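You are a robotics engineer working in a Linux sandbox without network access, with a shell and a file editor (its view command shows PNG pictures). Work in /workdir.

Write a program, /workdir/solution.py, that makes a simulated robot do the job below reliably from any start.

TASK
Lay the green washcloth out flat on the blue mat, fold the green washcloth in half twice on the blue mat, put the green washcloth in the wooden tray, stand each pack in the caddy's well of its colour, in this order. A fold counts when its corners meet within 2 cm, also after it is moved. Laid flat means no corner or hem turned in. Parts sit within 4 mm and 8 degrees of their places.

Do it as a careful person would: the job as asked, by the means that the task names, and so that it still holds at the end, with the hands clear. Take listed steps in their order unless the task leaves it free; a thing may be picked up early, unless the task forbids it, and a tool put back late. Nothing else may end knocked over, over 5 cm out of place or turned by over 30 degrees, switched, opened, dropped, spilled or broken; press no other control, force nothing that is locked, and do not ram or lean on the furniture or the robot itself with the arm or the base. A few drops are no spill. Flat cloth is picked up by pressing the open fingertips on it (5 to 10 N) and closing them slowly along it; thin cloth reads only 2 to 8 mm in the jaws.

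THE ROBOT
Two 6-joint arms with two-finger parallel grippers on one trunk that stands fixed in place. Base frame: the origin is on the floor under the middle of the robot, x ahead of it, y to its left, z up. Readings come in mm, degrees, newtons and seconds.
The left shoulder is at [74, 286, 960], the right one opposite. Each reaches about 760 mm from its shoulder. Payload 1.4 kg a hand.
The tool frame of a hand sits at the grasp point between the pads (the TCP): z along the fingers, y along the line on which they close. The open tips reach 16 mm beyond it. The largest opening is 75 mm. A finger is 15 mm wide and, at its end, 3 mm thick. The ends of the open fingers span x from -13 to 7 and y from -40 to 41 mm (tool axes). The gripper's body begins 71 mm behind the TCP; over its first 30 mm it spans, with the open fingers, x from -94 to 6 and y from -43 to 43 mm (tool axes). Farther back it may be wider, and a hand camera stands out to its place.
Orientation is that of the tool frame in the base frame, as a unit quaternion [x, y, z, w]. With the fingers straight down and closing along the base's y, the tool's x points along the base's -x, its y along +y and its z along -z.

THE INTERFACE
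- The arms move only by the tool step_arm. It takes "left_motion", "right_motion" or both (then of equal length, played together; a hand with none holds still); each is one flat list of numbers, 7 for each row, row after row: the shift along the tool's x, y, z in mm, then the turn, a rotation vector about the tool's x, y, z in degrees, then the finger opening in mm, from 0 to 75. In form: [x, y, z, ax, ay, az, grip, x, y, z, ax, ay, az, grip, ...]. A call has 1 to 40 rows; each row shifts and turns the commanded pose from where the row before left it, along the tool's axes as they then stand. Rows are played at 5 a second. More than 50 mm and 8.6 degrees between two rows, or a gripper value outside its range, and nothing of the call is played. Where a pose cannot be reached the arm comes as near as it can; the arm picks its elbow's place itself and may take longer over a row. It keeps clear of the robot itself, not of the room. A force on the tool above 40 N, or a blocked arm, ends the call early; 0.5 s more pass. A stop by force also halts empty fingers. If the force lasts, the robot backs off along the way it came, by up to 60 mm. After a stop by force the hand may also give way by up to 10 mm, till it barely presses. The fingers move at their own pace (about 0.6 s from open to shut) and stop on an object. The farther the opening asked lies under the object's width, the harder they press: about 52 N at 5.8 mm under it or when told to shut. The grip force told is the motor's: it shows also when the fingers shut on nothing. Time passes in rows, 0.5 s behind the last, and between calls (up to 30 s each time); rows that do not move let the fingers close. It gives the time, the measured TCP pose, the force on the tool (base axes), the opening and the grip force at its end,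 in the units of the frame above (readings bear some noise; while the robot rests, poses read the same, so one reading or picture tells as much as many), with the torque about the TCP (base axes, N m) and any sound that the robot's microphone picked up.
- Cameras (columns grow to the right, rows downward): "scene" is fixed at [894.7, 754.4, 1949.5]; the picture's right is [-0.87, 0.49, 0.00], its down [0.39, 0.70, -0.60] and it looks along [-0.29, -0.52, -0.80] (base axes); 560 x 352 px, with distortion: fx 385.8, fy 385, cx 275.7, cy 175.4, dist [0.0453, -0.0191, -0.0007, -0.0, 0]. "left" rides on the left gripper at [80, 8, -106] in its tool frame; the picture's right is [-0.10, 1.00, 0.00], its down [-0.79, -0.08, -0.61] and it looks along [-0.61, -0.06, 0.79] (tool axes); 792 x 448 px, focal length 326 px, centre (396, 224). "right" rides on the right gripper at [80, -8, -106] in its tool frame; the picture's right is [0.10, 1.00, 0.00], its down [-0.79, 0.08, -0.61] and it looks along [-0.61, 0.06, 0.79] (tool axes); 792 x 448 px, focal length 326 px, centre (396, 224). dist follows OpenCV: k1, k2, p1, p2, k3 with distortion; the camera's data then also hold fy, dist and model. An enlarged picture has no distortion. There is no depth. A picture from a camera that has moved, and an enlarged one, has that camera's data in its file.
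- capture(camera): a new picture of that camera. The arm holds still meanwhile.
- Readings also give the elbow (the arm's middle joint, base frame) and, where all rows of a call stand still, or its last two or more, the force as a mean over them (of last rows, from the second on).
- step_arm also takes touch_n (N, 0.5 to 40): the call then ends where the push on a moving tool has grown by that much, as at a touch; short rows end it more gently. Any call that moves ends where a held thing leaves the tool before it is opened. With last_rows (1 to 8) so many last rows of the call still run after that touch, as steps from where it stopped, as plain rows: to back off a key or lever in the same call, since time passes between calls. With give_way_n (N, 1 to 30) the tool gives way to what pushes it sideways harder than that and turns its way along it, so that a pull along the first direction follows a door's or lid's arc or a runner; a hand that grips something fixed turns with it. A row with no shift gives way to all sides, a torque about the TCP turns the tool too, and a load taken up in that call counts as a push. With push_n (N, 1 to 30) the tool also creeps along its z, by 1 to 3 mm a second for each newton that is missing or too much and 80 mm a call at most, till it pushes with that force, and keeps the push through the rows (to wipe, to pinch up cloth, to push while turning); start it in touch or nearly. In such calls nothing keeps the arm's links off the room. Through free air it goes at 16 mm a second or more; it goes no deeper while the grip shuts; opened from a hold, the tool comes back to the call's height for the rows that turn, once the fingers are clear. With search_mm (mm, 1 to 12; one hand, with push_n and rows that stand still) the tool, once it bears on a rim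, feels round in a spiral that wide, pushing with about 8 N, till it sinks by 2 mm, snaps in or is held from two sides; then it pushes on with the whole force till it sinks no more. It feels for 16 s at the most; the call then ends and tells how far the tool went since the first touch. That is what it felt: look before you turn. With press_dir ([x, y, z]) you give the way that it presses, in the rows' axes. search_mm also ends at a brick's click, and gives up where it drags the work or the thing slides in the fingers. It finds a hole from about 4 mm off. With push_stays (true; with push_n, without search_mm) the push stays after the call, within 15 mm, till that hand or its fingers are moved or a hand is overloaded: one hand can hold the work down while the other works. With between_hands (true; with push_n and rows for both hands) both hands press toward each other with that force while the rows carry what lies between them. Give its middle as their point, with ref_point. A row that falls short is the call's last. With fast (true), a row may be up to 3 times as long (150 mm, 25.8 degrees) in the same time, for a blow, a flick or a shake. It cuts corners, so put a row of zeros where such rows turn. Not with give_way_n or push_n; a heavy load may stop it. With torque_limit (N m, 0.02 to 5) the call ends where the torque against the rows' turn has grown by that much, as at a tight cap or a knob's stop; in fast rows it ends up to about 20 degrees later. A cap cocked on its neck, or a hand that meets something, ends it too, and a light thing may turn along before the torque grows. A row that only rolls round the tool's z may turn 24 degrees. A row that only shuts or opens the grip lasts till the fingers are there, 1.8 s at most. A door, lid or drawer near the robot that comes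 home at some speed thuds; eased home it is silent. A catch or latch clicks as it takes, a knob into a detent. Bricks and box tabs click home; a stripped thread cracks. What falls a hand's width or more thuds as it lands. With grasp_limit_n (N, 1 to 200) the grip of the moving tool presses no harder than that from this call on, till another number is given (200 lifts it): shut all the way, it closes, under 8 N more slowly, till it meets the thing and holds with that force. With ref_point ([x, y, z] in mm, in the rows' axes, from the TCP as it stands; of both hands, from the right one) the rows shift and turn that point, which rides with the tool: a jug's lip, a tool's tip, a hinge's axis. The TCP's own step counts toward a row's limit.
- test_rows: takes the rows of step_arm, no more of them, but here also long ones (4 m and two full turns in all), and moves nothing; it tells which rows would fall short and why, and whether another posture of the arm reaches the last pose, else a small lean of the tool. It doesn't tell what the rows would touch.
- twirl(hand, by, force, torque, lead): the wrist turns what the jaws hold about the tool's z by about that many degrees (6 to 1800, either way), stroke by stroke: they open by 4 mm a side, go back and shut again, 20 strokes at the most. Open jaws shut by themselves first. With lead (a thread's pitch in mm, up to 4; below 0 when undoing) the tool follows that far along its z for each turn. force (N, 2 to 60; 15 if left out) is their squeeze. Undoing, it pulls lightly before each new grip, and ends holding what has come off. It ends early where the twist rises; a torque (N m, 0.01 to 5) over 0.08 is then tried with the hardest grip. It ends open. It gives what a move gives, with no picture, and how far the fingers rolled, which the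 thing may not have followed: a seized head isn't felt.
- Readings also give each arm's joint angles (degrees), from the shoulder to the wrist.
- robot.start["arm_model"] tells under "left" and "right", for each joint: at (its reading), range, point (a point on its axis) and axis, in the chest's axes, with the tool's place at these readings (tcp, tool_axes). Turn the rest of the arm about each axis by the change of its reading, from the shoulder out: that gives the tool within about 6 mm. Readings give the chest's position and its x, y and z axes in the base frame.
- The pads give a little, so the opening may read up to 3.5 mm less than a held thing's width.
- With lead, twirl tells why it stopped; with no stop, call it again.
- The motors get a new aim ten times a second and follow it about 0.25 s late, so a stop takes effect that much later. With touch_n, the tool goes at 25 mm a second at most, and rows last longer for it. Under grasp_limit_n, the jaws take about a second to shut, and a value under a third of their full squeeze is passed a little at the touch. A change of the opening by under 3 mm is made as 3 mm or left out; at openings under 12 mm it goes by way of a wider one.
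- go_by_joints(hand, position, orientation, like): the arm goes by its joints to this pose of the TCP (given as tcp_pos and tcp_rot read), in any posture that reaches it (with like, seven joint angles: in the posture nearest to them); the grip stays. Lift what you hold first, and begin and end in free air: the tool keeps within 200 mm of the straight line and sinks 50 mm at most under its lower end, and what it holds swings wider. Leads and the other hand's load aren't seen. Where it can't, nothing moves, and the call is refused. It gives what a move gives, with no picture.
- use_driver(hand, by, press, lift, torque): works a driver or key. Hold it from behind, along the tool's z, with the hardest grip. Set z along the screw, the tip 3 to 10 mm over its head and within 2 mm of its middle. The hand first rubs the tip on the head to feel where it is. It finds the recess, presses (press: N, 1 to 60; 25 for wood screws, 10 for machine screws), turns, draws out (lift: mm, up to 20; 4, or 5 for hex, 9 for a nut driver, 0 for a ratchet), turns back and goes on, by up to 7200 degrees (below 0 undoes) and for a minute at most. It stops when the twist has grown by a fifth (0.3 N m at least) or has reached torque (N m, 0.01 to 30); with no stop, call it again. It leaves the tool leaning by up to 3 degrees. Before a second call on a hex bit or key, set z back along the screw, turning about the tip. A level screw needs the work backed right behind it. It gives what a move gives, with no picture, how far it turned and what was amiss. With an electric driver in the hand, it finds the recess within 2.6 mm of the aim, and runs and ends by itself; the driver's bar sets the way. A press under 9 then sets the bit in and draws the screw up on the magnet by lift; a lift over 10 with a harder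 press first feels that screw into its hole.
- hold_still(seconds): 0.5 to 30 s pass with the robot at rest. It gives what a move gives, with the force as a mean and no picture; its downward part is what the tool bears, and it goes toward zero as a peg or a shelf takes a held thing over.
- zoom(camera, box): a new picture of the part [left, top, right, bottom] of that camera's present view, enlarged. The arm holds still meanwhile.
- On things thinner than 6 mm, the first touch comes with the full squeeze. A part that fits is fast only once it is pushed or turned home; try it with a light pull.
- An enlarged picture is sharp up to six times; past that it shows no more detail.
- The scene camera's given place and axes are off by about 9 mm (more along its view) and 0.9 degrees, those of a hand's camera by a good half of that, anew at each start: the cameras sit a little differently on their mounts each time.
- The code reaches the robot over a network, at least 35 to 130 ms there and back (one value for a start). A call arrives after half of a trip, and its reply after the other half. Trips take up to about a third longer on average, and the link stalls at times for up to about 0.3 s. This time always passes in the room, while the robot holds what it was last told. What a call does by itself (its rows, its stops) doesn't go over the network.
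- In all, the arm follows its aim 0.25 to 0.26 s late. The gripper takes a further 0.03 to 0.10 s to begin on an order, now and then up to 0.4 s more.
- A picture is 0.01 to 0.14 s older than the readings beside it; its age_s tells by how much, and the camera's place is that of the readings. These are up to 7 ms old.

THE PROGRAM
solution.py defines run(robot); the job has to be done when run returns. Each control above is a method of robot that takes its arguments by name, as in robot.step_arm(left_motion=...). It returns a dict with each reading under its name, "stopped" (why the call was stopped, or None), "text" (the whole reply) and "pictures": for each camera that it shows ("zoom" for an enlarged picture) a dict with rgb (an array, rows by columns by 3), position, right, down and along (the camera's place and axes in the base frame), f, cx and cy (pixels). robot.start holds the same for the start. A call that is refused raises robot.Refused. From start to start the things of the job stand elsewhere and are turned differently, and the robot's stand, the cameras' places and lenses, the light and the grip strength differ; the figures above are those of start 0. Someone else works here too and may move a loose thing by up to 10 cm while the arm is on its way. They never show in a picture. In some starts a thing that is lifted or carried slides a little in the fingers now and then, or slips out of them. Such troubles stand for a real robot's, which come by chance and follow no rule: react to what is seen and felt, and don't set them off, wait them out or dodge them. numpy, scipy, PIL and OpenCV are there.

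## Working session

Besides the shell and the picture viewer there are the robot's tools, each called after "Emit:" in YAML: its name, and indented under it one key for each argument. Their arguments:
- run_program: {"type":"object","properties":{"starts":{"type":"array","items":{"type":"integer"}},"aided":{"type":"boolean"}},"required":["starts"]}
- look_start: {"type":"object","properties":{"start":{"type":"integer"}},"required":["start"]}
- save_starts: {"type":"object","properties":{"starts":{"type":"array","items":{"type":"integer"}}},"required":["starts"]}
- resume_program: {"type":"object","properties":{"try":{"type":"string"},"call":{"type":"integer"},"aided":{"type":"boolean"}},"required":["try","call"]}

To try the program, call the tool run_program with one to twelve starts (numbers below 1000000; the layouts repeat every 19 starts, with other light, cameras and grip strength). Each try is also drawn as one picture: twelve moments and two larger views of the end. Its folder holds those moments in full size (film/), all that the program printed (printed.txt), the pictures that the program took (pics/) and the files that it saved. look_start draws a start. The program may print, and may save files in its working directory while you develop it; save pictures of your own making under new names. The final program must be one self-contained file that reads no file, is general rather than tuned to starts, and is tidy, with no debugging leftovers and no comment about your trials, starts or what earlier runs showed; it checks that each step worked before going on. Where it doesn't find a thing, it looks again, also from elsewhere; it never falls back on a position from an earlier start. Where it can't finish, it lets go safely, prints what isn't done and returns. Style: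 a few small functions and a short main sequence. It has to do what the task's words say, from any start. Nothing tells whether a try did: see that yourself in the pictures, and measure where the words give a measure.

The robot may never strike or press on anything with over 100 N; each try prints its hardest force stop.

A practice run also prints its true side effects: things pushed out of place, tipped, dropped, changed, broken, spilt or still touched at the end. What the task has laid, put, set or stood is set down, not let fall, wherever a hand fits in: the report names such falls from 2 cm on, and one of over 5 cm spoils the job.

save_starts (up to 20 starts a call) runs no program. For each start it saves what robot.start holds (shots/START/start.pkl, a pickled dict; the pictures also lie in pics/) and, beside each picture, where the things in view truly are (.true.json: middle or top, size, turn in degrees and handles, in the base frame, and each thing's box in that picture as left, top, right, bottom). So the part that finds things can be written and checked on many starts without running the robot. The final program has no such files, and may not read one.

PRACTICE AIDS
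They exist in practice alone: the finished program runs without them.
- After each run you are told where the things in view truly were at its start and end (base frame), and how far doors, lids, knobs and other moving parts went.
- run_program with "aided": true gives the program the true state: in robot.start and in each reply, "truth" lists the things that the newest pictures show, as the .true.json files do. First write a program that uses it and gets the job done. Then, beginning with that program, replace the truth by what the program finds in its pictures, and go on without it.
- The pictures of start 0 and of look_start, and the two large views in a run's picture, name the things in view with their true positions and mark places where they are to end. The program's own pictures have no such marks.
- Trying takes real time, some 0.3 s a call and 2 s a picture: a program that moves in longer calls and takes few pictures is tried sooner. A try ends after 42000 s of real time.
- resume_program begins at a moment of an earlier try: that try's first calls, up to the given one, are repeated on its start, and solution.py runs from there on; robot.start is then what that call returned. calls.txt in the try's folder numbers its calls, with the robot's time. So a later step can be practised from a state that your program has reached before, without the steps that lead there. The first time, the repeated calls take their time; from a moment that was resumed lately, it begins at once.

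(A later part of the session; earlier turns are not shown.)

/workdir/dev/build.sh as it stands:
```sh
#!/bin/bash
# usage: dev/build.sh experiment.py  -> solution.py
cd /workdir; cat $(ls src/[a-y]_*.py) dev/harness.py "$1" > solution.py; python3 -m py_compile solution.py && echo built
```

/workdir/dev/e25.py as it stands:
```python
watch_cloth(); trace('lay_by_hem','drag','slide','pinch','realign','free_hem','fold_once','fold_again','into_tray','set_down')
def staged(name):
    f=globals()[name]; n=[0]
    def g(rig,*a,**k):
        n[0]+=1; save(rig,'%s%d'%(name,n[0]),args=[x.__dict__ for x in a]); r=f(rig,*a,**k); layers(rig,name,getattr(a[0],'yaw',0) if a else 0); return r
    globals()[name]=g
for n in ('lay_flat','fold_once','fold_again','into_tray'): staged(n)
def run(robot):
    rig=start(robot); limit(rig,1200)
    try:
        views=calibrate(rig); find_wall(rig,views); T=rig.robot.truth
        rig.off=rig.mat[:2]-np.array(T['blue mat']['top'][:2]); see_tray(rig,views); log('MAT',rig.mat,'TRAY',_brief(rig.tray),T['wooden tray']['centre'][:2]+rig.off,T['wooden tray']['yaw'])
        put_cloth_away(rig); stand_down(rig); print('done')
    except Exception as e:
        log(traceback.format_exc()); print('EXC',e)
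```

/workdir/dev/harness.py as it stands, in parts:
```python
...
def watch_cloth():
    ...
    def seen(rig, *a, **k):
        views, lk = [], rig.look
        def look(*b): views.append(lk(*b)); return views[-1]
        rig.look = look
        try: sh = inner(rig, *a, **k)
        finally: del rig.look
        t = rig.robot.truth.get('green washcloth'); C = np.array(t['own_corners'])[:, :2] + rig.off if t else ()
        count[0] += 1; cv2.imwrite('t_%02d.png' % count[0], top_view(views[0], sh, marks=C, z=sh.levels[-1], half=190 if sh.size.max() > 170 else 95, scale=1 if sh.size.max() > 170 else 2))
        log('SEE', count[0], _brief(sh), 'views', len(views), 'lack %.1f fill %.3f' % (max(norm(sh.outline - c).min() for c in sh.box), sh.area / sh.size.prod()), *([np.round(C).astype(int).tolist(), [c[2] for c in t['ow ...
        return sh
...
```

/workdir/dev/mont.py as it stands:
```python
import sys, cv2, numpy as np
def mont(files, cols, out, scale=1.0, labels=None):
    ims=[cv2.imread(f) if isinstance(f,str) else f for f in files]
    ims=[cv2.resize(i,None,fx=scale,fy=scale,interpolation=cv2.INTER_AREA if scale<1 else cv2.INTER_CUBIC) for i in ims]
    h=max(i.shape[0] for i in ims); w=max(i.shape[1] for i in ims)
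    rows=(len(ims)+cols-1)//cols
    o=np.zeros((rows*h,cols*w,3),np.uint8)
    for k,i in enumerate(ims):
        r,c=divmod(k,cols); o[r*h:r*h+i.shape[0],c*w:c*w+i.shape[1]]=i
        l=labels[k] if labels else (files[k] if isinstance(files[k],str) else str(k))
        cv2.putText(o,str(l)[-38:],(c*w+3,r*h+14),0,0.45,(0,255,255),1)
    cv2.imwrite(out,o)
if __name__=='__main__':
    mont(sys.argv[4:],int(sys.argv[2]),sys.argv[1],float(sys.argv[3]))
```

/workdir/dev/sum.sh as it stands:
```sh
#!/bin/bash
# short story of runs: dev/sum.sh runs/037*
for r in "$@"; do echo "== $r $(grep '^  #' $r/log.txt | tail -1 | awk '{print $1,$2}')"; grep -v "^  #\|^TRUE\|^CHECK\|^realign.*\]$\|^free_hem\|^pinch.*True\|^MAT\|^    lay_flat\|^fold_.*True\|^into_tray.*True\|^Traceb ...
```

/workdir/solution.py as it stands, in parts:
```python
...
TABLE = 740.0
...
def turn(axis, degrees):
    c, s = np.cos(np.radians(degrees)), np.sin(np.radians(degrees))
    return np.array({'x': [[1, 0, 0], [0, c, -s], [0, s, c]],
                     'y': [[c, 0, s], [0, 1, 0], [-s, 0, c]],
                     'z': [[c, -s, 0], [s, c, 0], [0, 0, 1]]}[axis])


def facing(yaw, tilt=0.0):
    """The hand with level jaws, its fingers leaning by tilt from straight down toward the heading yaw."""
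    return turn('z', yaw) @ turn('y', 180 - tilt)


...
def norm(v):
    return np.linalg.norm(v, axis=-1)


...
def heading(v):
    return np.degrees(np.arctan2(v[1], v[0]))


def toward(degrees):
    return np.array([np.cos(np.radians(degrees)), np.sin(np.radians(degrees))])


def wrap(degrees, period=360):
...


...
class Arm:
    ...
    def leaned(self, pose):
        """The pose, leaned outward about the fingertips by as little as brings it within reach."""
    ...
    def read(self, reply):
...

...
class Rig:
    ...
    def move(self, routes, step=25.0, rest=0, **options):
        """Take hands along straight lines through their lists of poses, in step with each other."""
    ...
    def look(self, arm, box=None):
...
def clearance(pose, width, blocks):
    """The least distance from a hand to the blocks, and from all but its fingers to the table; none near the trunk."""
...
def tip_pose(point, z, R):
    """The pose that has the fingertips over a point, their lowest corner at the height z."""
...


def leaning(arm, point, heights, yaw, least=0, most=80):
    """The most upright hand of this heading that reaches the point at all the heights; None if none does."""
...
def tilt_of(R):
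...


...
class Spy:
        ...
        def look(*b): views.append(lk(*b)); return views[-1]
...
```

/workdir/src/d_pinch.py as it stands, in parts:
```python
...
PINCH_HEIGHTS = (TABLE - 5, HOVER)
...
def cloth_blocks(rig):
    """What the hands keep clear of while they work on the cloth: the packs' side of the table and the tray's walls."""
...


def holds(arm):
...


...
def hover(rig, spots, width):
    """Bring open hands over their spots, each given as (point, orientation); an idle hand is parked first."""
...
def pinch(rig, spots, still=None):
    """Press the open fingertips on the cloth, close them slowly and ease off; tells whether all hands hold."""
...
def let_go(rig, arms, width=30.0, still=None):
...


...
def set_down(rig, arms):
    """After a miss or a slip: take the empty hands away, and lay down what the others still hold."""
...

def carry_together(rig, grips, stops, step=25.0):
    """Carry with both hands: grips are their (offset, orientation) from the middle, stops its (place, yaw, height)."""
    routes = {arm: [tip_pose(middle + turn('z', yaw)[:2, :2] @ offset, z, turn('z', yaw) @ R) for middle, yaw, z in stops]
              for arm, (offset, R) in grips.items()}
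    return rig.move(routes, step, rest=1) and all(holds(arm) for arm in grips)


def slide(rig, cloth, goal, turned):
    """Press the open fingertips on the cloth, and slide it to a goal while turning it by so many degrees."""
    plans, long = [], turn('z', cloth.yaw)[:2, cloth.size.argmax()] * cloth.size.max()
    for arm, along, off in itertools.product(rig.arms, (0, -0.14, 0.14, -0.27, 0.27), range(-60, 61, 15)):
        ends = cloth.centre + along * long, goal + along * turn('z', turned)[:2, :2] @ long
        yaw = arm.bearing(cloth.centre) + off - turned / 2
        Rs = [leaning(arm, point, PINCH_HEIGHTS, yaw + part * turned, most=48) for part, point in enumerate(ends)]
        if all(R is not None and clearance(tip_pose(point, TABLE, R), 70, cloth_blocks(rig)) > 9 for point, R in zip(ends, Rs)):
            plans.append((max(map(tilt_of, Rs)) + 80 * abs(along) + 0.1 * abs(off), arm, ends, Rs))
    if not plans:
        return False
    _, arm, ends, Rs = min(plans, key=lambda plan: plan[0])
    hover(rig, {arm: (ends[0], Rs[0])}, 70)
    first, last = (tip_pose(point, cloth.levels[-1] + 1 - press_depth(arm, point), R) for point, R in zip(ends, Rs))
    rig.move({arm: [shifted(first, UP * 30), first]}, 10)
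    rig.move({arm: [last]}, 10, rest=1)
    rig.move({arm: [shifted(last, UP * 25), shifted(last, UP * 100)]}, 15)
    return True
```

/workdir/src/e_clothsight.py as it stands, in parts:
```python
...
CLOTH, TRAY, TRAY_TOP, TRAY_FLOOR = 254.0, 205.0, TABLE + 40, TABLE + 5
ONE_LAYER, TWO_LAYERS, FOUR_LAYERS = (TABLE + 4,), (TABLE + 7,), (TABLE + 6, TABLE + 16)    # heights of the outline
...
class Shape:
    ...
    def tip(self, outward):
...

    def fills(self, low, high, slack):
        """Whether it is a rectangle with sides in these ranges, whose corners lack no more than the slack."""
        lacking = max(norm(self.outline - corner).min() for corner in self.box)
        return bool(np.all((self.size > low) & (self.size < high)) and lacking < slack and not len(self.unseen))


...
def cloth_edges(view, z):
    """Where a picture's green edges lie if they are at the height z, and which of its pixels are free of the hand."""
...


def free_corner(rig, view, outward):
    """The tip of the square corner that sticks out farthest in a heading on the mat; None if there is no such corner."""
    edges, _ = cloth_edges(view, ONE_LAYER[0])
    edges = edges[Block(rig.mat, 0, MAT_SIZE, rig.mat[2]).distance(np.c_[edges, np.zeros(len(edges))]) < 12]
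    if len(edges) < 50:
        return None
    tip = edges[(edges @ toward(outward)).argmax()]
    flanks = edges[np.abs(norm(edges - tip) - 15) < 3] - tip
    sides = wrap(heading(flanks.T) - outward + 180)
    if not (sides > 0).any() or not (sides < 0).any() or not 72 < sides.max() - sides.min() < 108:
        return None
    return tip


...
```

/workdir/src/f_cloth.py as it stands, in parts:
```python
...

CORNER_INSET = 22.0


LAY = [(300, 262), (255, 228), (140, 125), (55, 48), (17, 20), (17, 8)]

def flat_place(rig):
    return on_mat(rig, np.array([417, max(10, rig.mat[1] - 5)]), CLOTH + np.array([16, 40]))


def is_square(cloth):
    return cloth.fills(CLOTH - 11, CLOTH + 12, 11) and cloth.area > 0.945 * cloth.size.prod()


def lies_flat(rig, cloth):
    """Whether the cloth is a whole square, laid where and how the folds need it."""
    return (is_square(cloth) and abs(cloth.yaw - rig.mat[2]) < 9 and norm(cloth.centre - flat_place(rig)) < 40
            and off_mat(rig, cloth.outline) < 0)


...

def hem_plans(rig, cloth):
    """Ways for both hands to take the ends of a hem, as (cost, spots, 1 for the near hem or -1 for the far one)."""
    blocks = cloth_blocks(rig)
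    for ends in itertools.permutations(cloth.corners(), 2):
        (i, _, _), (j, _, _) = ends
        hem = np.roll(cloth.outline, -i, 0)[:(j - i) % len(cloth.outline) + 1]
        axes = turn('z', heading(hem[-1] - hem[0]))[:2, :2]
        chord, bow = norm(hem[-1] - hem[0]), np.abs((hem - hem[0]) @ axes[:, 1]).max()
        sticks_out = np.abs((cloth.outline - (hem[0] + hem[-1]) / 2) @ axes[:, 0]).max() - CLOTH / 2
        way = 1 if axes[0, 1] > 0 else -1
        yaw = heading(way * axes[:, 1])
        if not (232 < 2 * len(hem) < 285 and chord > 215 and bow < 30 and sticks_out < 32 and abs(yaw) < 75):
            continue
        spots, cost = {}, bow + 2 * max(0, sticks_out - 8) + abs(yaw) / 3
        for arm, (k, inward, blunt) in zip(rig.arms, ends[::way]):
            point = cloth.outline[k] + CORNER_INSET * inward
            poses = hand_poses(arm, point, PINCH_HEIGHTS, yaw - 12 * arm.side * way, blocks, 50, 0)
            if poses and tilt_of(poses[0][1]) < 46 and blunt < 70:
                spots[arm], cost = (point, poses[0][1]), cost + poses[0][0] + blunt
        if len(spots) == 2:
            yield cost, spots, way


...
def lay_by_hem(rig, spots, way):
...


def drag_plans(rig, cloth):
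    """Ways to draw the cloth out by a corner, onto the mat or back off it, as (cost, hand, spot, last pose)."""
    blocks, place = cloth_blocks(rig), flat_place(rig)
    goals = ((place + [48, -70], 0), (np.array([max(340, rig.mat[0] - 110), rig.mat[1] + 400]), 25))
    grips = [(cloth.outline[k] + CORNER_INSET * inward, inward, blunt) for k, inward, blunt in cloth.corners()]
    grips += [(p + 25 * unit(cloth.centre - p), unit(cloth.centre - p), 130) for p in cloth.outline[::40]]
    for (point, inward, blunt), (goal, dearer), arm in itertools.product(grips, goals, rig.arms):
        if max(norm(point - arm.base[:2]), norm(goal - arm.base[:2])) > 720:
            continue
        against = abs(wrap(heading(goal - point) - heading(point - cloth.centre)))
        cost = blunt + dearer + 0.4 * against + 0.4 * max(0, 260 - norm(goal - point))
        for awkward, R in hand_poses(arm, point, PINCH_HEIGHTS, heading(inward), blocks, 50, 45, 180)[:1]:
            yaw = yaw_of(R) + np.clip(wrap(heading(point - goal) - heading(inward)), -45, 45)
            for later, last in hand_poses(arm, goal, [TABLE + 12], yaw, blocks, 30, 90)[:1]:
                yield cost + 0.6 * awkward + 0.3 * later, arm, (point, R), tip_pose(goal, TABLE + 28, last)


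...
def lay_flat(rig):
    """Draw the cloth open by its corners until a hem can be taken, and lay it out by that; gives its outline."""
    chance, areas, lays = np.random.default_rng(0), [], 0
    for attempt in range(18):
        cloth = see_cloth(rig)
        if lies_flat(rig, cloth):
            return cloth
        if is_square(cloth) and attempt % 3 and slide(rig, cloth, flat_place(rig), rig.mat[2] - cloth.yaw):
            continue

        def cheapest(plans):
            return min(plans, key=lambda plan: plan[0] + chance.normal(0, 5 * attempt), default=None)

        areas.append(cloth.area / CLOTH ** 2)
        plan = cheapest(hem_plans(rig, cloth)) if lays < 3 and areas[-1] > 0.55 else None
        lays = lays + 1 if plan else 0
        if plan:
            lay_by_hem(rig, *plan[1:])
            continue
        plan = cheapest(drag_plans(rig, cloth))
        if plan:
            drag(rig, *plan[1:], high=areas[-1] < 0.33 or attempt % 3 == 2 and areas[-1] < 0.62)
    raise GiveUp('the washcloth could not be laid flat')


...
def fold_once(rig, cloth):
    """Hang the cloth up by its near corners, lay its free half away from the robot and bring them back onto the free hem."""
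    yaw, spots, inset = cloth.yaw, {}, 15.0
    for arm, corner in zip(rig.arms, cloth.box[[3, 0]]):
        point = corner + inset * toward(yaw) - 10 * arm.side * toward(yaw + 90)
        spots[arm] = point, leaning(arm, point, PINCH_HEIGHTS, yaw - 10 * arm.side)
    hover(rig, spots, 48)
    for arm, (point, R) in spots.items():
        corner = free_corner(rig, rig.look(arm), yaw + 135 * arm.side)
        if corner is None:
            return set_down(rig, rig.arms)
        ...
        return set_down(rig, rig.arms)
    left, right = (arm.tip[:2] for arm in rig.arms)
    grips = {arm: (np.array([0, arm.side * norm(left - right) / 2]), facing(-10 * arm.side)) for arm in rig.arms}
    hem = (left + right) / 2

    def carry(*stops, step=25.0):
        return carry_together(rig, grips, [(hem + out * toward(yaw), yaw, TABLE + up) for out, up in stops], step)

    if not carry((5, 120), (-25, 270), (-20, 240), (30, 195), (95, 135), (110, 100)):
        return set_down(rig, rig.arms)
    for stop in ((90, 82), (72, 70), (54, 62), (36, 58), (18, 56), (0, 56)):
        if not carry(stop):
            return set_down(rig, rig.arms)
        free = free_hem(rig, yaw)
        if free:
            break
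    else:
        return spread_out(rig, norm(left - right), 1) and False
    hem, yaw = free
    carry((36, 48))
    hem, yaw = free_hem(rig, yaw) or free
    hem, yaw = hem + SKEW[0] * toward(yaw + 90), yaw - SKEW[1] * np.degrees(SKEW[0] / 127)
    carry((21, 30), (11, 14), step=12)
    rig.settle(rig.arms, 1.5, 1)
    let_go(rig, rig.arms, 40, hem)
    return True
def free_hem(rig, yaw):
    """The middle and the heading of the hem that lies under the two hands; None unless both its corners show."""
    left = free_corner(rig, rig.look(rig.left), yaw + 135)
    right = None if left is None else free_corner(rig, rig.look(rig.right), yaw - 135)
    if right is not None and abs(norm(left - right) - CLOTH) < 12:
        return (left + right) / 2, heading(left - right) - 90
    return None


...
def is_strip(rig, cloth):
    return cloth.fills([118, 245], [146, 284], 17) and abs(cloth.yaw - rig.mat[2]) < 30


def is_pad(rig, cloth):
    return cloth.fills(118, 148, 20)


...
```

View /tmp/m.png

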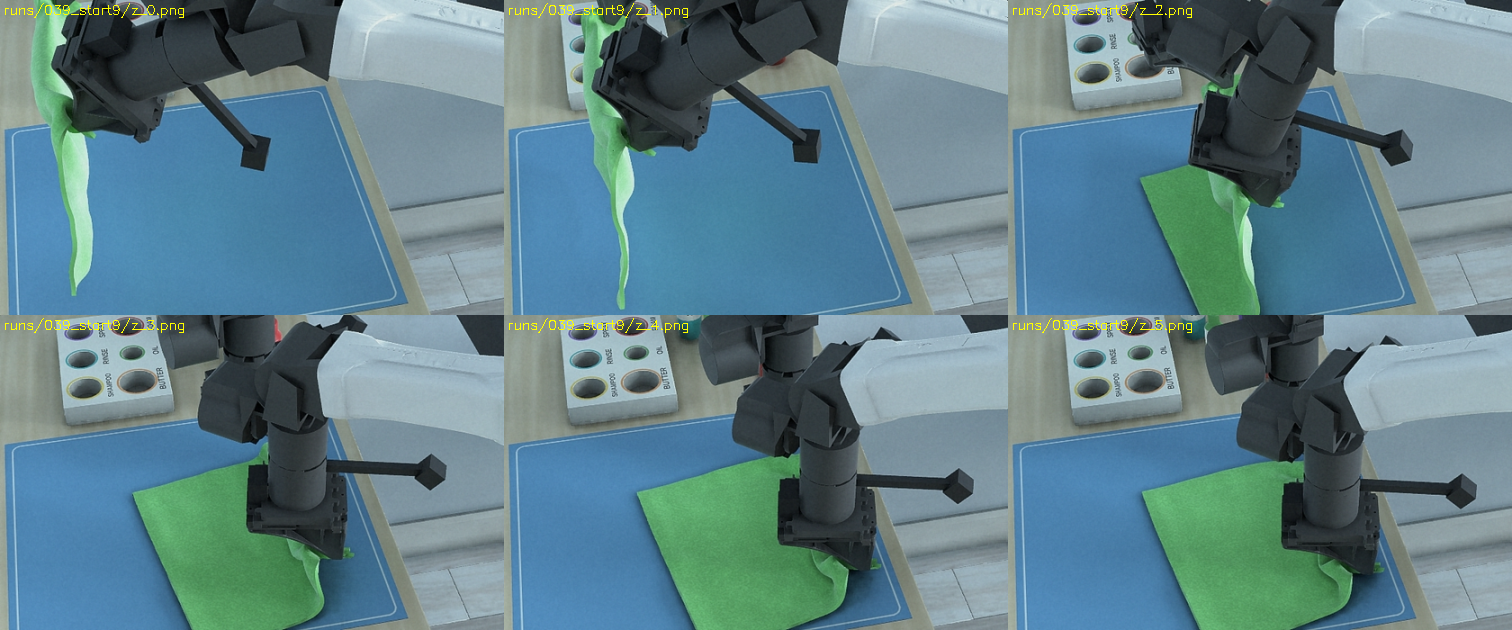

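```bash
cd /workdir
python3 - <<'E'
p='src/d_pinch.py'; s=open(p).read()
a=s.index('def carry_together'); b=s.index('def slide')
s=s[:a]+'''def carry_hem(rig, span, way, stops, step=25.0, rest=1):
    """Carry a hem with both hands, so far apart, through stops given as its (middle, yaw, height over the table)."""
    routes = {arm: [] for arm in rig.arms}
    for arm, (middle, yaw, height) in itertools.product(rig.arms, stops):
        point, R = middle + arm.side * span / 2 * toward(yaw + 90), facing(yaw - 10 * arm.side * way)
        lean = tilt_of(arm.leaned(tip_pose(point, TABLE + height, R))[1])     # lifts the cloth's edge, and so all of it
        routes[arm].append(tip_pose(point, TABLE + height - way * 1.4 * lean * np.clip(height / 200 - 0.2, 0, 1), R))
    return rig.move(routes, step, rest) and all(holds(arm) for arm in rig.arms)


'''+s[b:]
open(p,'w').write(s)

p='src/e_clothsight.py'; s=open(p).read()
s=s.replace('''    def fills(self''','''    def tips(self):
        """The outline's points that lie farthest toward the box's corners."""
        return np.array([self.tip(self.yaw + angle) for angle in (-135, -45, 45, 135)])

    def fills(self''')
open(p,'w').write(s)

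p='src/f_cloth.py'; s=open(p).read()
a=s.index('LAY = '); b=s.index('def flat_place')
s=s[:a]+s[b:]
a=s.index('def is_square'); b=s.index('def lies_flat')
s=s[:a]+'''def is_square(cloth):
    tips = cloth.tips()
    sides, diagonals = (norm(tips - np.roll(tips, k, 0)) for k in (1, 2))
    return cloth.area > 0.965 * CLOTH ** 2 and sides.min() > CLOTH - 12 and diagonals.min() > 1.35 * CLOTH


'''+s[b:]
a=s.index('def hem_plans'); b=s.index('def drag_plans')
s=s[:a]+'''def hem_spot(arm, corner, yaw, way):
    """Where and how a hand takes its corner of the near (way is 1) or the far (-1) hem."""
    point = corner + 15 * way * toward(yaw) - 10 * arm.side * toward(yaw + 90)
    return point, leaning(arm, point, PINCH_HEIGHTS, yaw - 10 * arm.side * way, most=45)


def hem_plans(rig, cloth):
    """Hems that both hands can take, as (cost, their left and right corner, yaw, way)."""
    blocks = cloth_blocks(rig)
    for (i, _, blunt), (j, _, blunter) in itertools.permutations(cloth.corners(), 2):
        hem = np.roll(cloth.outline, -i, 0)[:(j - i) % len(cloth.outline) + 1]
        axes = turn('z', heading(hem[-1] - hem[0]))[:2, :2]
        chord, bow = norm(hem[-1] - hem[0]), np.abs((hem - hem[0]) @ axes[:, 1]).max()
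        sticks_out = np.abs((cloth.outline - (hem[0] + hem[-1]) / 2) @ axes[:, 0]).max() - CLOTH / 2
        way = 1 if axes[0, 1] > 0 else -1
        yaw, corners = heading(way * axes[:, 1]), hem[[0, -1]][::way]
        if not (236 < 2 * len(hem) < 285 and chord > 220 and bow < 30 and sticks_out < 32 and max(blunt, blunter) < 70):
            continue
        spots = [hem_spot(arm, corner, yaw, way) for arm, corner in zip(rig.arms, corners)]
        if abs(yaw) < 75 and all(R is not None and clearance(tip_pose(p, TABLE, R), 48, blocks) > 9 for p, R in spots):
            cost = blunt + blunter + bow + 2 * max(0, sticks_out - 8) + abs(yaw) / 3
            yield cost + 0.6 * sum(tilt_of(R) for _, R in spots), corners, yaw, way


def take_hem(rig, corners, yaw, way):
    """Pinch both corners of a hem after a close look at each; tells whether both hands hold."""
    spots = {arm: hem_spot(arm, corner, yaw, way) for arm, corner in zip(rig.arms, corners)}
    hover(rig, spots, 48)
    for arm, corner in zip(rig.arms, corners):
        seen = free_corner(rig.look(arm), yaw + arm.side * (90 + 45 * way), corner, 45)
        if seen is not None:
            spots[arm] = spots[arm][0] + seen - corner, spots[arm][1]
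    return pinch(rig, spots, corners.mean(0)) or set_down(rig, rig.arms)


def spread_out(rig, way):
    """Lift the held hem till the cloth hangs still, and lay the cloth on the mat by drawing it after the hands."""
    left, right = (arm.tip[:2] for arm in rig.arms)
    start, turned, yaw = (left + right) / 2, heading(left - right) - 90, rig.mat[2]
    trail = way * toward(yaw)
    hem = flat_place(rig) - trail * CLOTH / 2
    lift = [(start + (hem + 150 * trail - start) * part, turned + wrap(yaw - turned) * part, 70 + 215 * part)
            for part in np.linspace(0, 1, 5)]
    hang, lay = ([(hem + trail * out, yaw, up) for out, up in stops] for stops in LAY)
    if not (carry_hem(rig, HEM_SPAN, way, lift + hang, rest=6) and carry_hem(rig, HEM_SPAN, way, lay, 30)):
        return set_down(rig, rig.arms)
    let_go(rig, rig.arms, 40, hem)
    return True


'''+s[b:]
s=s.replace("CORNER_INSET = 22.0\n","CORNER_INSET, HEM_SPAN = 22.0, 192.0\nLAY = [(280, 285), (305, 262)], [(255, 220), (140, 120), (55, 46), (15, 20), (15, 10)]\n")
s=s.replace("            lay_by_hem(rig, *plan[1:])\n","            take_hem(rig, *plan[1:]) and spread_out(rig, plan[-1])\n")
a=s.index("    yaw, spots, inset = cloth.yaw"); b=s.index("    if not carry((5, 120)")
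s=s[:a]+'''    yaw = cloth.yaw
    if not take_hem(rig, cloth.tips()[[3, 0]], yaw, 1):
        return False
    left, right = (arm.tip[:2] for arm in rig.arms)
    hem = (left + right) / 2

    def carry(*stops, step=25.0):
        return carry_hem(rig, norm(left - right), 1, [(hem + out * toward(yaw), yaw, up) for out, up in stops], step)

'''+s[b:]
s=s.replace("spread_out(rig, norm(left - right), 1) and False","spread_out(rig, 1) and False")
s=s.replace('''    left = free_corner(rig, rig.look(rig.left), yaw + 135)
    right = None if left is None else free_corner(rig, rig.look(rig.right), yaw - 135)
''','''    left = free_corner(rig.look(rig.left), yaw + 135, rig.left.tip, 130)
    right = None if left is None else free_corner(rig.look(rig.right), yaw - 135, rig.right.tip, 130)
''')
s=s.replace("return cloth.fills([118, 245], [146, 284], 17) and abs(cloth.yaw - rig.mat[2]) < 30","return cloth.fills([115, 240], [150, 288], 32)")
s=s.replace("return cloth.fills(118, 148, 20)","return cloth.fills(115, 158, 28)")
open(p,'w').write(s)

p='src/e_clothsight.py'; s=open(p).read()
a=s.index('def free_corner'); b=s.index("    tip = edges[(edges @")
s=s[:a]+'''def free_corner(view, outward, near, radius):
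    """The tip of the square corner that sticks out farthest in a heading, near a point; None if there is none."""
    edges, _ = cloth_edges(view, ONE_LAYER[0])
    edges = edges[norm(edges - near[:2]) < radius]
    if len(edges) < 50:
        return None
'''+s[b:]
open(p,'w').write(s)
E
sed -i "s/trace('lay_by_hem',/trace('take_hem','free_corner',/" dev/e25.py; sed -i 's/\^free_hem/^free_hem\\|^free_corner/' dev/sum.sh; dev/build.sh dev/e25.py; grep -n "carry_together\|lay_by_hem" solution.py; cat > dev/undef.py <<'E'
import ast,builtins,sys,glob
src=open('/workdir/solution.py').read(); t=ast.parse(src)
defined=set(dir(builtins))
for n in ast.walk(t):
    if isinstance(n,(ast.FunctionDef,ast.ClassDef)): defined.add(n.name)
    elif isinstance(n,ast.Name) and isinstance(n.ctx,ast.Store): defined.add(n.id)
    elif isinstance(n,ast.arg): defined.add(n.arg)
    elif isinstance(n,ast.alias): defined.add((n.asname or n.name).split('.')[0])
    elif isinstance(n,ast.ExceptHandler) and n.name: defined.add(n.name)
print('undefined:',{n.id for n in ast.walk(t) if isinstance(n,ast.Name) and n.id not in defined})
s=''.join(open(f).read() for f in sorted(glob.glob('/workdir/src/[a-y]_*.py'))); t=ast.parse(s)
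used={n.id for n in ast.walk(t) if isinstance(n,ast.Name) and isinstance(n.ctx,ast.Load)}|{n.attr for n in ast.walk(t) if isinstance(n,ast.Attribute)}
print('unused:',[n.name for n in ast.walk(t) if isinstance(n,ast.FunctionDef) and n.name not in used and not n.name.startswith('__')]+[x.id for n in t.body if isinstance(n,ast.Assign) for x in ast.walk(n.targets[0]) if isinstance(x,ast.Name) and x.id not in used])
E
python3 dev/undef.py
```

```text
built
undefined: set()
unused: ['hands_apart', 'votes']
```

```bash
cd /workdir; sed -i 's/height - way \* 1.4 \* lean/height - 1.4 * lean/' src/d_pinch.py; dev/build.sh dev/e25.py
```

```text
built
```

Emit:
run_program:
  starts: [9,3,0,11]
  aided: true

```text
start 9: the program ran to its end; ended at 290 s after 156 calls; force stops 0; side effects: none; picture: runs/040_start9/film.png
truly, at the start (base frame, mm): green washcloth middle [489.0, 192.0, 754.0], its own corners [[566.0, 170.0, 747.0], [550.0, 104.0, 743.0], [408.0, 71.0, 743.0], [411.0, 319.0, 744.0]], 52% lying open; blue mat top [578.0, -150.0, 741.0], turned -90.0 degrees; towel basket top [755.0, 177.0, 745.0], turned -114.0 degrees; baby shampoo bottle middle [409.0, -637.0, 795.0], turned 147.0 degrees; hair rinse bottle middle [527.0, -533.0, 790.0], turned -137.0 degrees; curl spray can middle [450.0, -504.0, 792.0], turned -86.0 degrees; hair butter jar middle [479.0, -626.0, 767.0], turned -103.0 degrees; scalp oil bottle middle [505.0, -476.0, 775.0], turned 17.0 degrees; hair foam bottle middle [430.0, -416.0, 782.0], turned 100.0 degrees
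truly, at the end (base frame, mm): green washcloth middle [745.0, 171.0, 761.0], its own corners [[675.0, 144.0, 765.0], [665.0, 153.0, 750.0], [664.0, 144.0, 781.0], [661.0, 145.0, 771.0]], 24% lying open; blue mat top [578.0, -150.0, 741.0], turned -90.0 degrees; towel basket top [754.0, 177.0, 745.0], turned -114.0 degrees; baby shampoo bottle middle [409.0, -637.0, 795.0], turned 147.0 degrees; hair rinse bottle middle [527.0, -533.0, 790.0], turned -137.0 degrees; curl spray can middle [450.0, -504.0, 792.0], turned -86.0 degrees; hair butter jar middle [479.0, -626.0, 767.0], turned -103.0 degrees; scalp oil bottle middle [505.0, -476.0, 775.0], turned 17.0 degrees; hair foam bottle middle [430.0, -416.0, 782.0], turned 100.0 degrees; yellow toddler t-shirt middle [597.0, 491.0, 760.0], its own corners (two of the hem, then the upper outer ends) [[552.0, 513.0, 741.0], [584.0, 509.0, 742.0], [535.0, 522.0, 743.0], [627.0, 438.0, 741.0]], the middle of its top edge [604.0, 561.0, 742.0], 28% lying open; white hair wash caddy middle [638.0, -460.0, 755.0], turned -90.0 degrees
done

start 3: the program ran to its end; ended at 678 s after 312 calls; force stops 0; side effects: wash towel is still touched; picture: runs/040_start3/film.png
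truly, at the start (base frame, mm): green washcloth middle [453.0, 415.0, 755.0], its own corners [[533.0, 416.0, 765.0], [523.0, 341.0, 743.0], [454.0, 293.0, 743.0], [347.0, 500.0, 744.0]], 46% lying open; blue mat top [528.0, 50.0, 741.0], turned -90.0 degrees; towel basket top [742.0, 369.0, 745.0], turned -102.0 degrees; baby shampoo bottle middle [441.0, -255.0, 795.0], turned -49.0 degrees; hair rinse bottle middle [472.0, -399.0, 790.0], turned 119.0 degrees; curl spray can middle [412.0, -330.0, 792.0], turned 169.0 degrees; hair butter jar middle [332.0, -356.0, 767.0], turned -20.0 degrees; scalp oil bottle middle [394.0, -392.0, 775.0], turned -177.0 degrees; hair foam bottle middle [351.0, -229.0, 782.0], turned 165.0 degrees; white hair wash caddy middle [588.0, -260.0, 755.0], turned -90.0 degrees
truly, at the end (base frame, mm): green washcloth middle [470.0, 337.0, 751.0], its own corners [[325.0, 236.0, 748.0], [495.0, 414.0, 743.0], [560.0, 282.0, 745.0], [418.0, 452.0, 778.0]], 50% lying open; blue mat top [528.0, 50.0, 741.0], turned -90.0 degrees; towel basket top [742.0, 369.0, 745.0], turned -102.0 degrees; baby shampoo bottle middle [441.0, -255.0, 795.0], turned -49.0 degrees; hair rinse bottle middle [472.0, -399.0, 790.0], turned 119.0 degrees; curl spray can middle [412.0, -330.0, 792.0], turned 169.0 degrees; hair butter jar middle [332.0, -356.0, 767.0], turned -20.0 degrees; scalp oil bottle middle [394.0, -392.0, 775.0], turned -177.0 degrees; hair foam bottle middle [351.0, -229.0, 782.0], turned 165.0 degrees; yellow toddler t-shirt middle [547.0, 691.0, 760.0], its own corners (two of the hem, then the upper outer ends) [[502.0, 713.0, 741.0], [534.0, 709.0, 742.0], [485.0, 722.0, 743.0], [577.0, 638.0, 741.0]], the middle of its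 top edge [554.0, 761.0, 742.0], 28% lying open; wooden tray middle [742.0, 369.0, 760.0], turned -102.0 degrees; white hair wash caddy middle [588.0, -260.0, 755.0], turned -90.0 degrees
EXC time limit

start 0: the program ran to its end; ended at 283 s after 156 calls; force stops 0; side effects: none; picture: runs/040_start0/film.png
truly, at the start (base frame, mm): green washcloth middle [509.0, 242.0, 756.0], its own corners [[581.0, 235.0, 762.0], [576.0, 175.0, 744.0], [522.0, 122.0, 750.0], [416.0, 325.0, 744.0]], 42% lying open; blue mat top [578.0, -100.0, 741.0], turned -90.0 degrees; towel basket top [782.0, 207.0, 745.0], turned -103.0 degrees; baby shampoo bottle middle [371.0, -461.0, 795.0], turned 174.0 degrees; hair rinse bottle middle [669.0, -570.0, 790.0], turned -144.0 degrees; curl spray can middle [480.0, -338.0, 792.0], turned 32.0 degrees; hair butter jar middle [407.0, -554.0, 767.0], turned -141.0 degrees; scalp oil bottle middle [413.0, -333.0, 775.0], turned -147.0 degrees; hair foam bottle middle [460.0, -412.0, 782.0], turned -41.0 degrees
truly, at the end (base frame, mm): green washcloth middle [784.0, 206.0, 762.0], its own corners [[711.0, 206.0, 765.0], [706.0, 214.0, 756.0], [698.0, 203.0, 782.0], [699.0, 213.0, 773.0]], 25% lying open; blue mat top [578.0, -100.0, 741.0], turned -90.0 degrees; towel basket top [782.0, 207.0, 745.0], turned -103.0 degrees; baby shampoo bottle middle [371.0, -461.0, 795.0], turned 174.0 degrees; hair rinse bottle middle [669.0, -570.0, 790.0], turned -144.0 degrees; curl spray can middle [480.0, -338.0, 792.0], turned 32.0 degrees; hair butter jar middle [407.0, -554.0, 767.0], turned -141.0 degrees; scalp oil bottle middle [413.0, -333.0, 775.0], turned -147.0 degrees; hair foam bottle middle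 [460.0, -412.0, 782.0], turned -41.0 degrees; yellow toddler t-shirt middle [597.0, 541.0, 760.0], its own corners (two of the hem, then the upper outer ends) [[552.0, 563.0, 741.0], [584.0, 559.0, 742.0], [535.0, 572.0, 743.0], [627.0, 488.0, 741.0]], the middle of its top edge [604.0, 611.0, 742.0], 28% lying open; white hair wash caddy middle [638.0, -410.0, 755.0], turned -90.0 degrees
done

start 11: the program ran to its end; ended at 131 s after 70 calls; force stops 0; side effects: wash towel is still touched; picture: runs/040_start11/film.png
truly, at the start (base frame, mm): green washcloth middle [273.0, 245.0, 755.0], its own corners [[352.0, 245.0, 765.0], [342.0, 172.0, 744.0], [268.0, 121.0, 743.0], [169.0, 332.0, 744.0]], 46% lying open; blue mat top [378.0, -100.0, 741.0], turned -90.0 degrees; towel basket top [571.0, 219.0, 745.0], turned -102.0 degrees; baby shampoo bottle middle [293.0, -402.0, 795.0], turned 88.0 degrees; hair rinse bottle middle [292.0, -465.0, 790.0], turned -168.0 degrees; curl spray can middle [318.0, -345.0, 792.0], turned -112.0 degrees; hair butter jar middle [207.0, -574.0, 767.0], turned 100.0 degrees; scalp oil bottle middle [235.0, -340.0, 775.0], turned 159.0 degrees; hair foam bottle middle [235.0, -467.0, 782.0], turned 87.0 degrees; white hair wash caddy middle [438.0, -410.0, 755.0], turned -90.0 degrees; wooden tray middle [571.0, 219.0, 760.0], turned -102.0 degrees
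truly, at the end (base frame, mm): green washcloth middle [398.0, -12.0, 749.0], its own corners [[307.0, 140.0, 743.0], [486.0, 63.0, 745.0], [470.0, -160.0, 761.0], [285.0, -91.0, 770.0]], 72% lying open; blue mat top [378.0, -100.0, 741.0], turned -90.0 degrees; towel basket top [571.0, 219.0, 745.0], turned -102.0 degrees; baby shampoo bottle middle [293.0, -402.0, 795.0], turned 88.0 degrees; hair rinse bottle middle [292.0, -465.0, 790.0], turned -168.0 degrees; curl spray can middle [318.0, -345.0, 792.0], turned -112.0 degrees; hair butter jar middle [207.0, -574.0, 767.0], turned 100.0 degrees; scalp oil bottle middle [235.0, -340.0, 775.0], turned 159.0 degrees; hair foam bottle middle [235.0, -467.0, 782.0], turned 87.0 degrees; white hair wash caddy middle [438.0, -410.0, 755.0], turned -90.0 degrees; wooden tray middle [571.0, 219.0, 760.0], turned -102.0 degrees
EXC a place is out of the left hand's reach
```

```bash
cd /workdir; W=150 dev/sum.sh runs/040*
```

```text
== runs/040_start0 #156 t=283.4
SEE 1 S([517.4, 228.9] [195.8, 221.5] yaw 0.9 a 0.48 u 0) v3 lack 64.5 fill 0.713 [762.0, 744.0, 750.0, 744.0] 0.42 spread 229
drag (left ([517.3, 136.2] R(-53,3)) ([563.0, -129.4, 783.5] R(-65,48))) -> True
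SEE 2 S([563.2, 17.9] [285.4, 258.2] yaw -40.3 a 0.86 u 0) v2 lack 78.8 fill 0.755 [744.0, 745.0, 760.0, 745.0] 0.82 spread 362
take_hem (-36.21 1) -> True
SEE 3 S([521.6, -70.2] [260.3, 259.8] yaw 1.3 a 1.00 u 0) v2 lack 10.2 fill 0.957 [744.0, 746.0, 745.0, 744.0] 0.99 spread 360
take_hem (1.32 1) -> True
    fold_once D(-1,125|750) C(-10,126|744) B(5,-130|744) A(6,-121|749)
SEE 4 S([490.9, -79.9] [138.0, 268.9] yaw 4.8 a 0.53 u 0) v2 lack 18.1 fill 0.923 [750.0, 744.0, 744.0, 749.0] 0.51 spread 256
slide (S([490.9, -79.9] [138.0, 268.9] yaw 4.8 a 0.53 u 0) [511.2, -104.7] 19.15) -> True
fold_again  -> False
    fold_again D(-30,121|750) C(-40,120|744) B(35,-125|744) A(35,-116|749)
SEE 5 S([506.5, -101.4] [136.5, 273.1] yaw 21.6 a 0.52 u 0) v2 lack 23.8 fill 0.908 [750.0, 744.0, 744.0, 749.0] 0.52 spread 256
    fold_again D(6,-3|750) C(-3,-5|744) B(-5,-1|764) A(1,9|758)
SEE 6 S([476.6, -40.2] [134.7, 138.8] yaw 29.6 a 0.27 u 0) v2 lack 12.6 fill 0.929 [750.0, 744.0, 764.0, 758.0] 0.28 spread 14
    into_tray D(5,-6|765) C(5,3|756) B(-8,-2|782) A(-2,6|773)
SEE 7 S([806.0, 208.5] [154.1, 145.0] yaw 41.1 a 0.30 u 0) v2 lack 26.4 fill 0.868 [765.0, 756.0, 782.0, 773.0] 0.25 spread 14
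== runs/040_start11 #70 t=130.8
SEE 1 S([264.8, 233.9] [194.4, 222.7] yaw 3.2 a 0.50 u 0) v3 lack 51.9 fill 0.748 [765.0, 744.0, 743.0, 744.0] 0.46 spread 236
drag (left ([259.8, 143.7] R(-74,0)) ([460.8, -135.6, 785.2] R(-54,27))) -> True
SEE 2 S([402.5, -3.3] [270.3, 256.1] yaw -20.2 a 0.78 u 0) v2 lack 93.2 fill 0.723 [744.0, 746.0, 753.0, 745.0] 0.76 spread 361
take_hem (70.53 1) -> True
<run_path>.GiveUp: a place is out of the left hand's reach
== runs/040_start3 #312 t=677.8
SEE 1 S([471.8, 401.8] [202.4, 221.0] yaw 7.2 a 0.50 u 0) v2 lack 56.4 fill 0.728 [765.0, 743.0, 743.0, 744.0] 0.46 spread 237
drag (left ([466.9, 311.7] R(-72,0)) ([527.4, -18.8, 785.3] R(-80,24))) -> True
SEE 2 S([535.0, 139.4] [263.3, 261.7] yaw -40.7 a 0.85 u 0) v3 lack 71.7 fill 0.797 [744.0, 746.0, 755.0, 745.0] 0.83 spread 366
drag (left ([523.5, 299.6] R(-90,0)) ([525.0, -27.2, 785.1] R(-150,15))) -> True
SEE 3 S([536.8, -0.6] [264.8, 261.7] yaw 0.1 a 0.59 u 0) v2 lack 145.4 fill 0.548 [762.0, 746.0, 755.0, 748.0] 0.55 spread 298
drag (left ([432.4, 111.9] R(-54,0)) ([431.5, 449.1, 784.0] R(-90,0))) -> True
SEE 4 S([449.5, 306.8] [132.4, 330.5] yaw 16.7 a 0.39 u 0) v2 lack 89.9 fill 0.569 [745.0, 744.0, 744.0, 757.0] 0.36 spread 310
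drag (left ([526.7, 180.1] R(-88,0)) ([528.5, -17.9, 785.2] R(-89,27))) -> True
SEE 5 S([497.7, 113.2] [128.5, 333.1] yaw 4.7 a 0.39 u 0) v2 lack 82.4 fill 0.592 [746.0, 746.0, 744.0, 760.0] 0.37 spread 311
drag (left ([535.9, 264.0] R(65,0)) ([431.5, 449.1, 784.0] R(-250,0))) -> True
SEE 6 S([461.8, 289.2] [149.0, 334.2] yaw 26.4 a 0.40 u 0) v2 lack 91.3 fill 0.514 [745.0, 746.0, 744.0, 760.0] 0.37 spread 315
drag (left ([564.3, 177.9] R(-80,9)) ([530.1, -16.6, 785.0] R(-100,33))) -> True
SEE 7 S([542.9, 111.9] [153.0, 324.5] yaw 6.2 a 0.49 u 0) v3 lack 87.7 fill 0.638 [744.0, 746.0, 745.0, 743.0] 0.49 spread 325
drag (left ([590.7, 173.5] R(53,24)) ([522.1, -26.1, 785.3] R(8,24))) -> True
SEE 8 S([516.5, 6.0] [138.8, 306.3] yaw -27.0 a 0.40 u 0) v2 lack 89.6 fill 0.606 [761.0, 746.0, 748.0, 744.0] 0.41 spread 317
drag (left ([533.6, 148.3] R(-81,0)) ([431.5, 449.1, 784.0] R(-71,0))) -> True
SEE 9 S([484.5, 316.5] [145.9, 316.0] yaw 3.7 a 0.43 u 0) v2 lack 105.0 fill 0.600 [756.0, 746.0, 747.0, 743.0] 0.41 spread 323
drag (left ([438.9, 305.9] R(13,0)) ([521.5, -28.9, 785.1] R(28,30))) -> True
SEE 10 S([559.5, 33.8] [146.0, 215.4] yaw 0.0 a 0.29 u 0) v1 lack 84.0 fill 0.605 [763.0, 744.0, 744.0, 750.0] 0.28 spread 222
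drag (left ([530.4, 119.8] R(-81,3)) ([431.5, 449.1, 784.0] R(-73,0))) -> True
SEE 11 S([525.1, 319.1] [173.1, 345.0] yaw 14.4 a 0.59 u 0) v4 lack 99.4 fill 0.635 [743.0, 744.0, 745.0, 749.0] 0.54 spread 352
drag (right ([491.0, 183.4] R(43,42)) ([524.9, -27.1, 785.1] R(28,15))) -> True
SEE 12 S([546.5, 115.7] [183.3, 338.8] yaw 27.8 a 0.60 u 0) v3 lack 98.4 fill 0.626 [744.0, 744.0, 744.0, 750.0] 0.59 spread 346
take_hem (0.66 -1) -> True
SEE 13 S([498.6, 51.4] [232.1, 281.1] yaw 2.1 a 0.89 u 0) v3 lack 18.7 fill 0.881 [744.0, 744.0, 744.0, 744.0] 0.89 spread 330
take_hem (1.89 -1) -> True
set_down ((left right)) -> False
SEE 14 S([493.6, 50.5] [230.9, 278.0] yaw 4.0 a 0.89 u 0) v3 lack 19.8 fill 0.890 [747.0, 744.0, 744.0, 744.0] 0.88 spread 326
take_hem (3.60 -1) -> True
SEE 15 S([489.9, 44.6] [234.1, 279.8] yaw 3.8 a 0.90 u 0) v3 lack 23.5 fill 0.883 [748.0, 744.0, 744.0, 744.0] 0.88 spread 329
drag (left ([390.6, 157.9] R(-52,0)) ([522.9, -24.5, 785.3] R(-7,21))) -> True
SEE 16 S([495.5, 22.4] [276.6, 221.4] yaw 8.9 a 0.49 u 0) v3 lack 158.1 fill 0.513 [748.0, 744.0, 744.0, 775.0] 0.5 spread 322
RuntimeError: time limit
== runs/040_start9 #156 t=290.4
SEE 1 S([465.2, 187.3] [206.1, 248.9] yaw -6.3 a 0.56 u 0) v2 lack 52.0 fill 0.705 [747.0, 743.0, 743.0, 744.0] 0.52 spread 256
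drag (right ([401.4, 90.9] R(74,12)) ([552.5, -190.3, 784.0] R(-242,0))) -> True
SEE 2 S([530.7, -38.2] [276.1, 256.3] yaw -35.2 a 0.83 u 0) v2 lack 87.5 fill 0.755 [743.0, 744.0, 755.0, 744.0] 0.79 spread 362
take_hem (-32.64 1) -> True
SEE 3 S([508.5, -127.9] [263.9, 259.2] yaw 0.0 a 1.01 u 0) v2 lack 10.2 fill 0.954 [744.0, 744.0, 744.0, 744.0] 0.99 spread 361
take_hem (0.00 1) -> True
    fold_once D(-4,121|750) C(-12,126|746) B(8,-128|744) A(8,-119|750)
SEE 4 S([460.8, -133.9] [132.9, 274.2] yaw 4.9 a 0.52 u 0) v1 lack 20.6 fill 0.923 [750.0, 746.0, 744.0, 750.0] 0.52 spread 255
slide (S([460.8, -133.9] [132.9, 274.2] yaw 4.9 a 0.52 u 0) [495.6, -141.2] 19.09) -> True
fold_again  -> False
    fold_again D(-30,117|750) C(-39,121|746) B(35,-123|744) A(34,-115|749)
SEE 5 S([492.5, -138.3] [135.1, 276.5] yaw 22.0 a 0.53 u 0) v2 lack 24.1 fill 0.911 [750.0, 746.0, 744.0, 749.0] 0.52 spread 255
    fold_again D(4,-6|750) C(-4,-4|745) B(-2,0|763) A(2,9|758)
SEE 6 S([463.4, -68.7] [133.8, 138.1] yaw 22.8 a 0.27 u 0) v2 lack 10.8 fill 0.935 [750.0, 745.0, 763.0, 758.0] 0.27 spread 15
    into_tray D(7,-6|765) C(1,6|750) B(-3,-1|781) A(-5,1|771)
SEE 7 S([746.7, 171.3] [142.8, 140.2] yaw -30.1 a 0.28 u 0) v2 lack 19.3 fill 0.892 [765.0, 750.0, 781.0, 771.0] 0.24 spread 14
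```

```bash
cd /workdir
python3 - <<'E'
p='dev/harness.py'; s=open(p).read()
s=s.replace("        count[0] += 1; cv2","        pickle.dump((sh.__dict__, C), open('sh_%02d.pkl' % (count[0] + 1), 'wb'))\n        count[0] += 1; cv2")
open(p,'w').write(s)
E
python3 dev/mont.py /tmp/m.png 5 0.8 runs/040_start3/t_0[23457].png runs/040_start3/t_1[1235].png runs/040_start11/t_02.png; sed -n '/SEE 13/,/SEE 14/p' runs/040_start3/log.txt | grep "step_arm" | cut -c1-200 | head -9
```

```text
  #246 t=538.4 rt=2.7 step_arm 18  l:[571.3, 170.5, 835.4] F[0.9, 0.3, -0.5] w48.0 r:[585.6, -65.3, 832.6] F[2.3, 1.1, 0.1] w48.4
  #249 t=540.1 rt=1.0 step_arm 5  l:[569.4, 171.3, 786.3] F[-2.7, 1.4, 0.4] w48.0 r:[588.5, -78.0, 781.6] F[0.7, 1.2, 0.1] w48.4
  #250 t=541.5 rt=1.0 step_arm 4  l:[569.7, 171.1, 785.4] F[0.7, -0.3, 0.4] w48.0 r:[584.3, -79.2, 774.6] F[-0.1, 0.1, 1.5] w48.4
  #251 t=543.2 rt=3.6 step_arm 6  l:[572.0, 170.2, 758.7] F[-2.8, 0.2, 4.3] w48.0 r:[589.4, -74.8, 751.5] F[-0.5, -0.4, 1.5] w48.4
  #252 t=546.4 rt=11.1 step_arm 13  l:[580.5, 154.2, 759.4] F[-2.5, 1.3, 3.5] w2.7 r:[597.0, -57.7, 755.0] F[-1.4, -2.2, 0.7] w3.1
  #253 t=547.8 rt=4.6 step_arm 4  l:[578.6, 156.5, 772.3] F[2.9, -0.1, -1.2] w2.7 r:[603.2, -58.3, 772.3] F[-4.0, -1.9, 0.1] w3.1
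  #254 t=555.2 rt=26.7 step_arm 33  l:[283.9, 146.2, 1018.4] F[0.3, -0.9, 0.7] w2.7 r:[292.5, -68.6, 1004.5] F[-0.2, -0.3, -0.8] w3.1
  #255 t=559.2 rt=13.0 step_arm 17  l:[568.2, 147.0, 767.0] F[-1.1, 0.6, 0.8] w2.7 r:[582.3, -61.6, 765.7] F[0.4, 0.2, -0.1] w3.1
  #256 t=561.0 rt=6.4 step_arm 5  l:[570.7, 147.4, 762.3] F[1.7, -1.2, 3.3] w30.4
```

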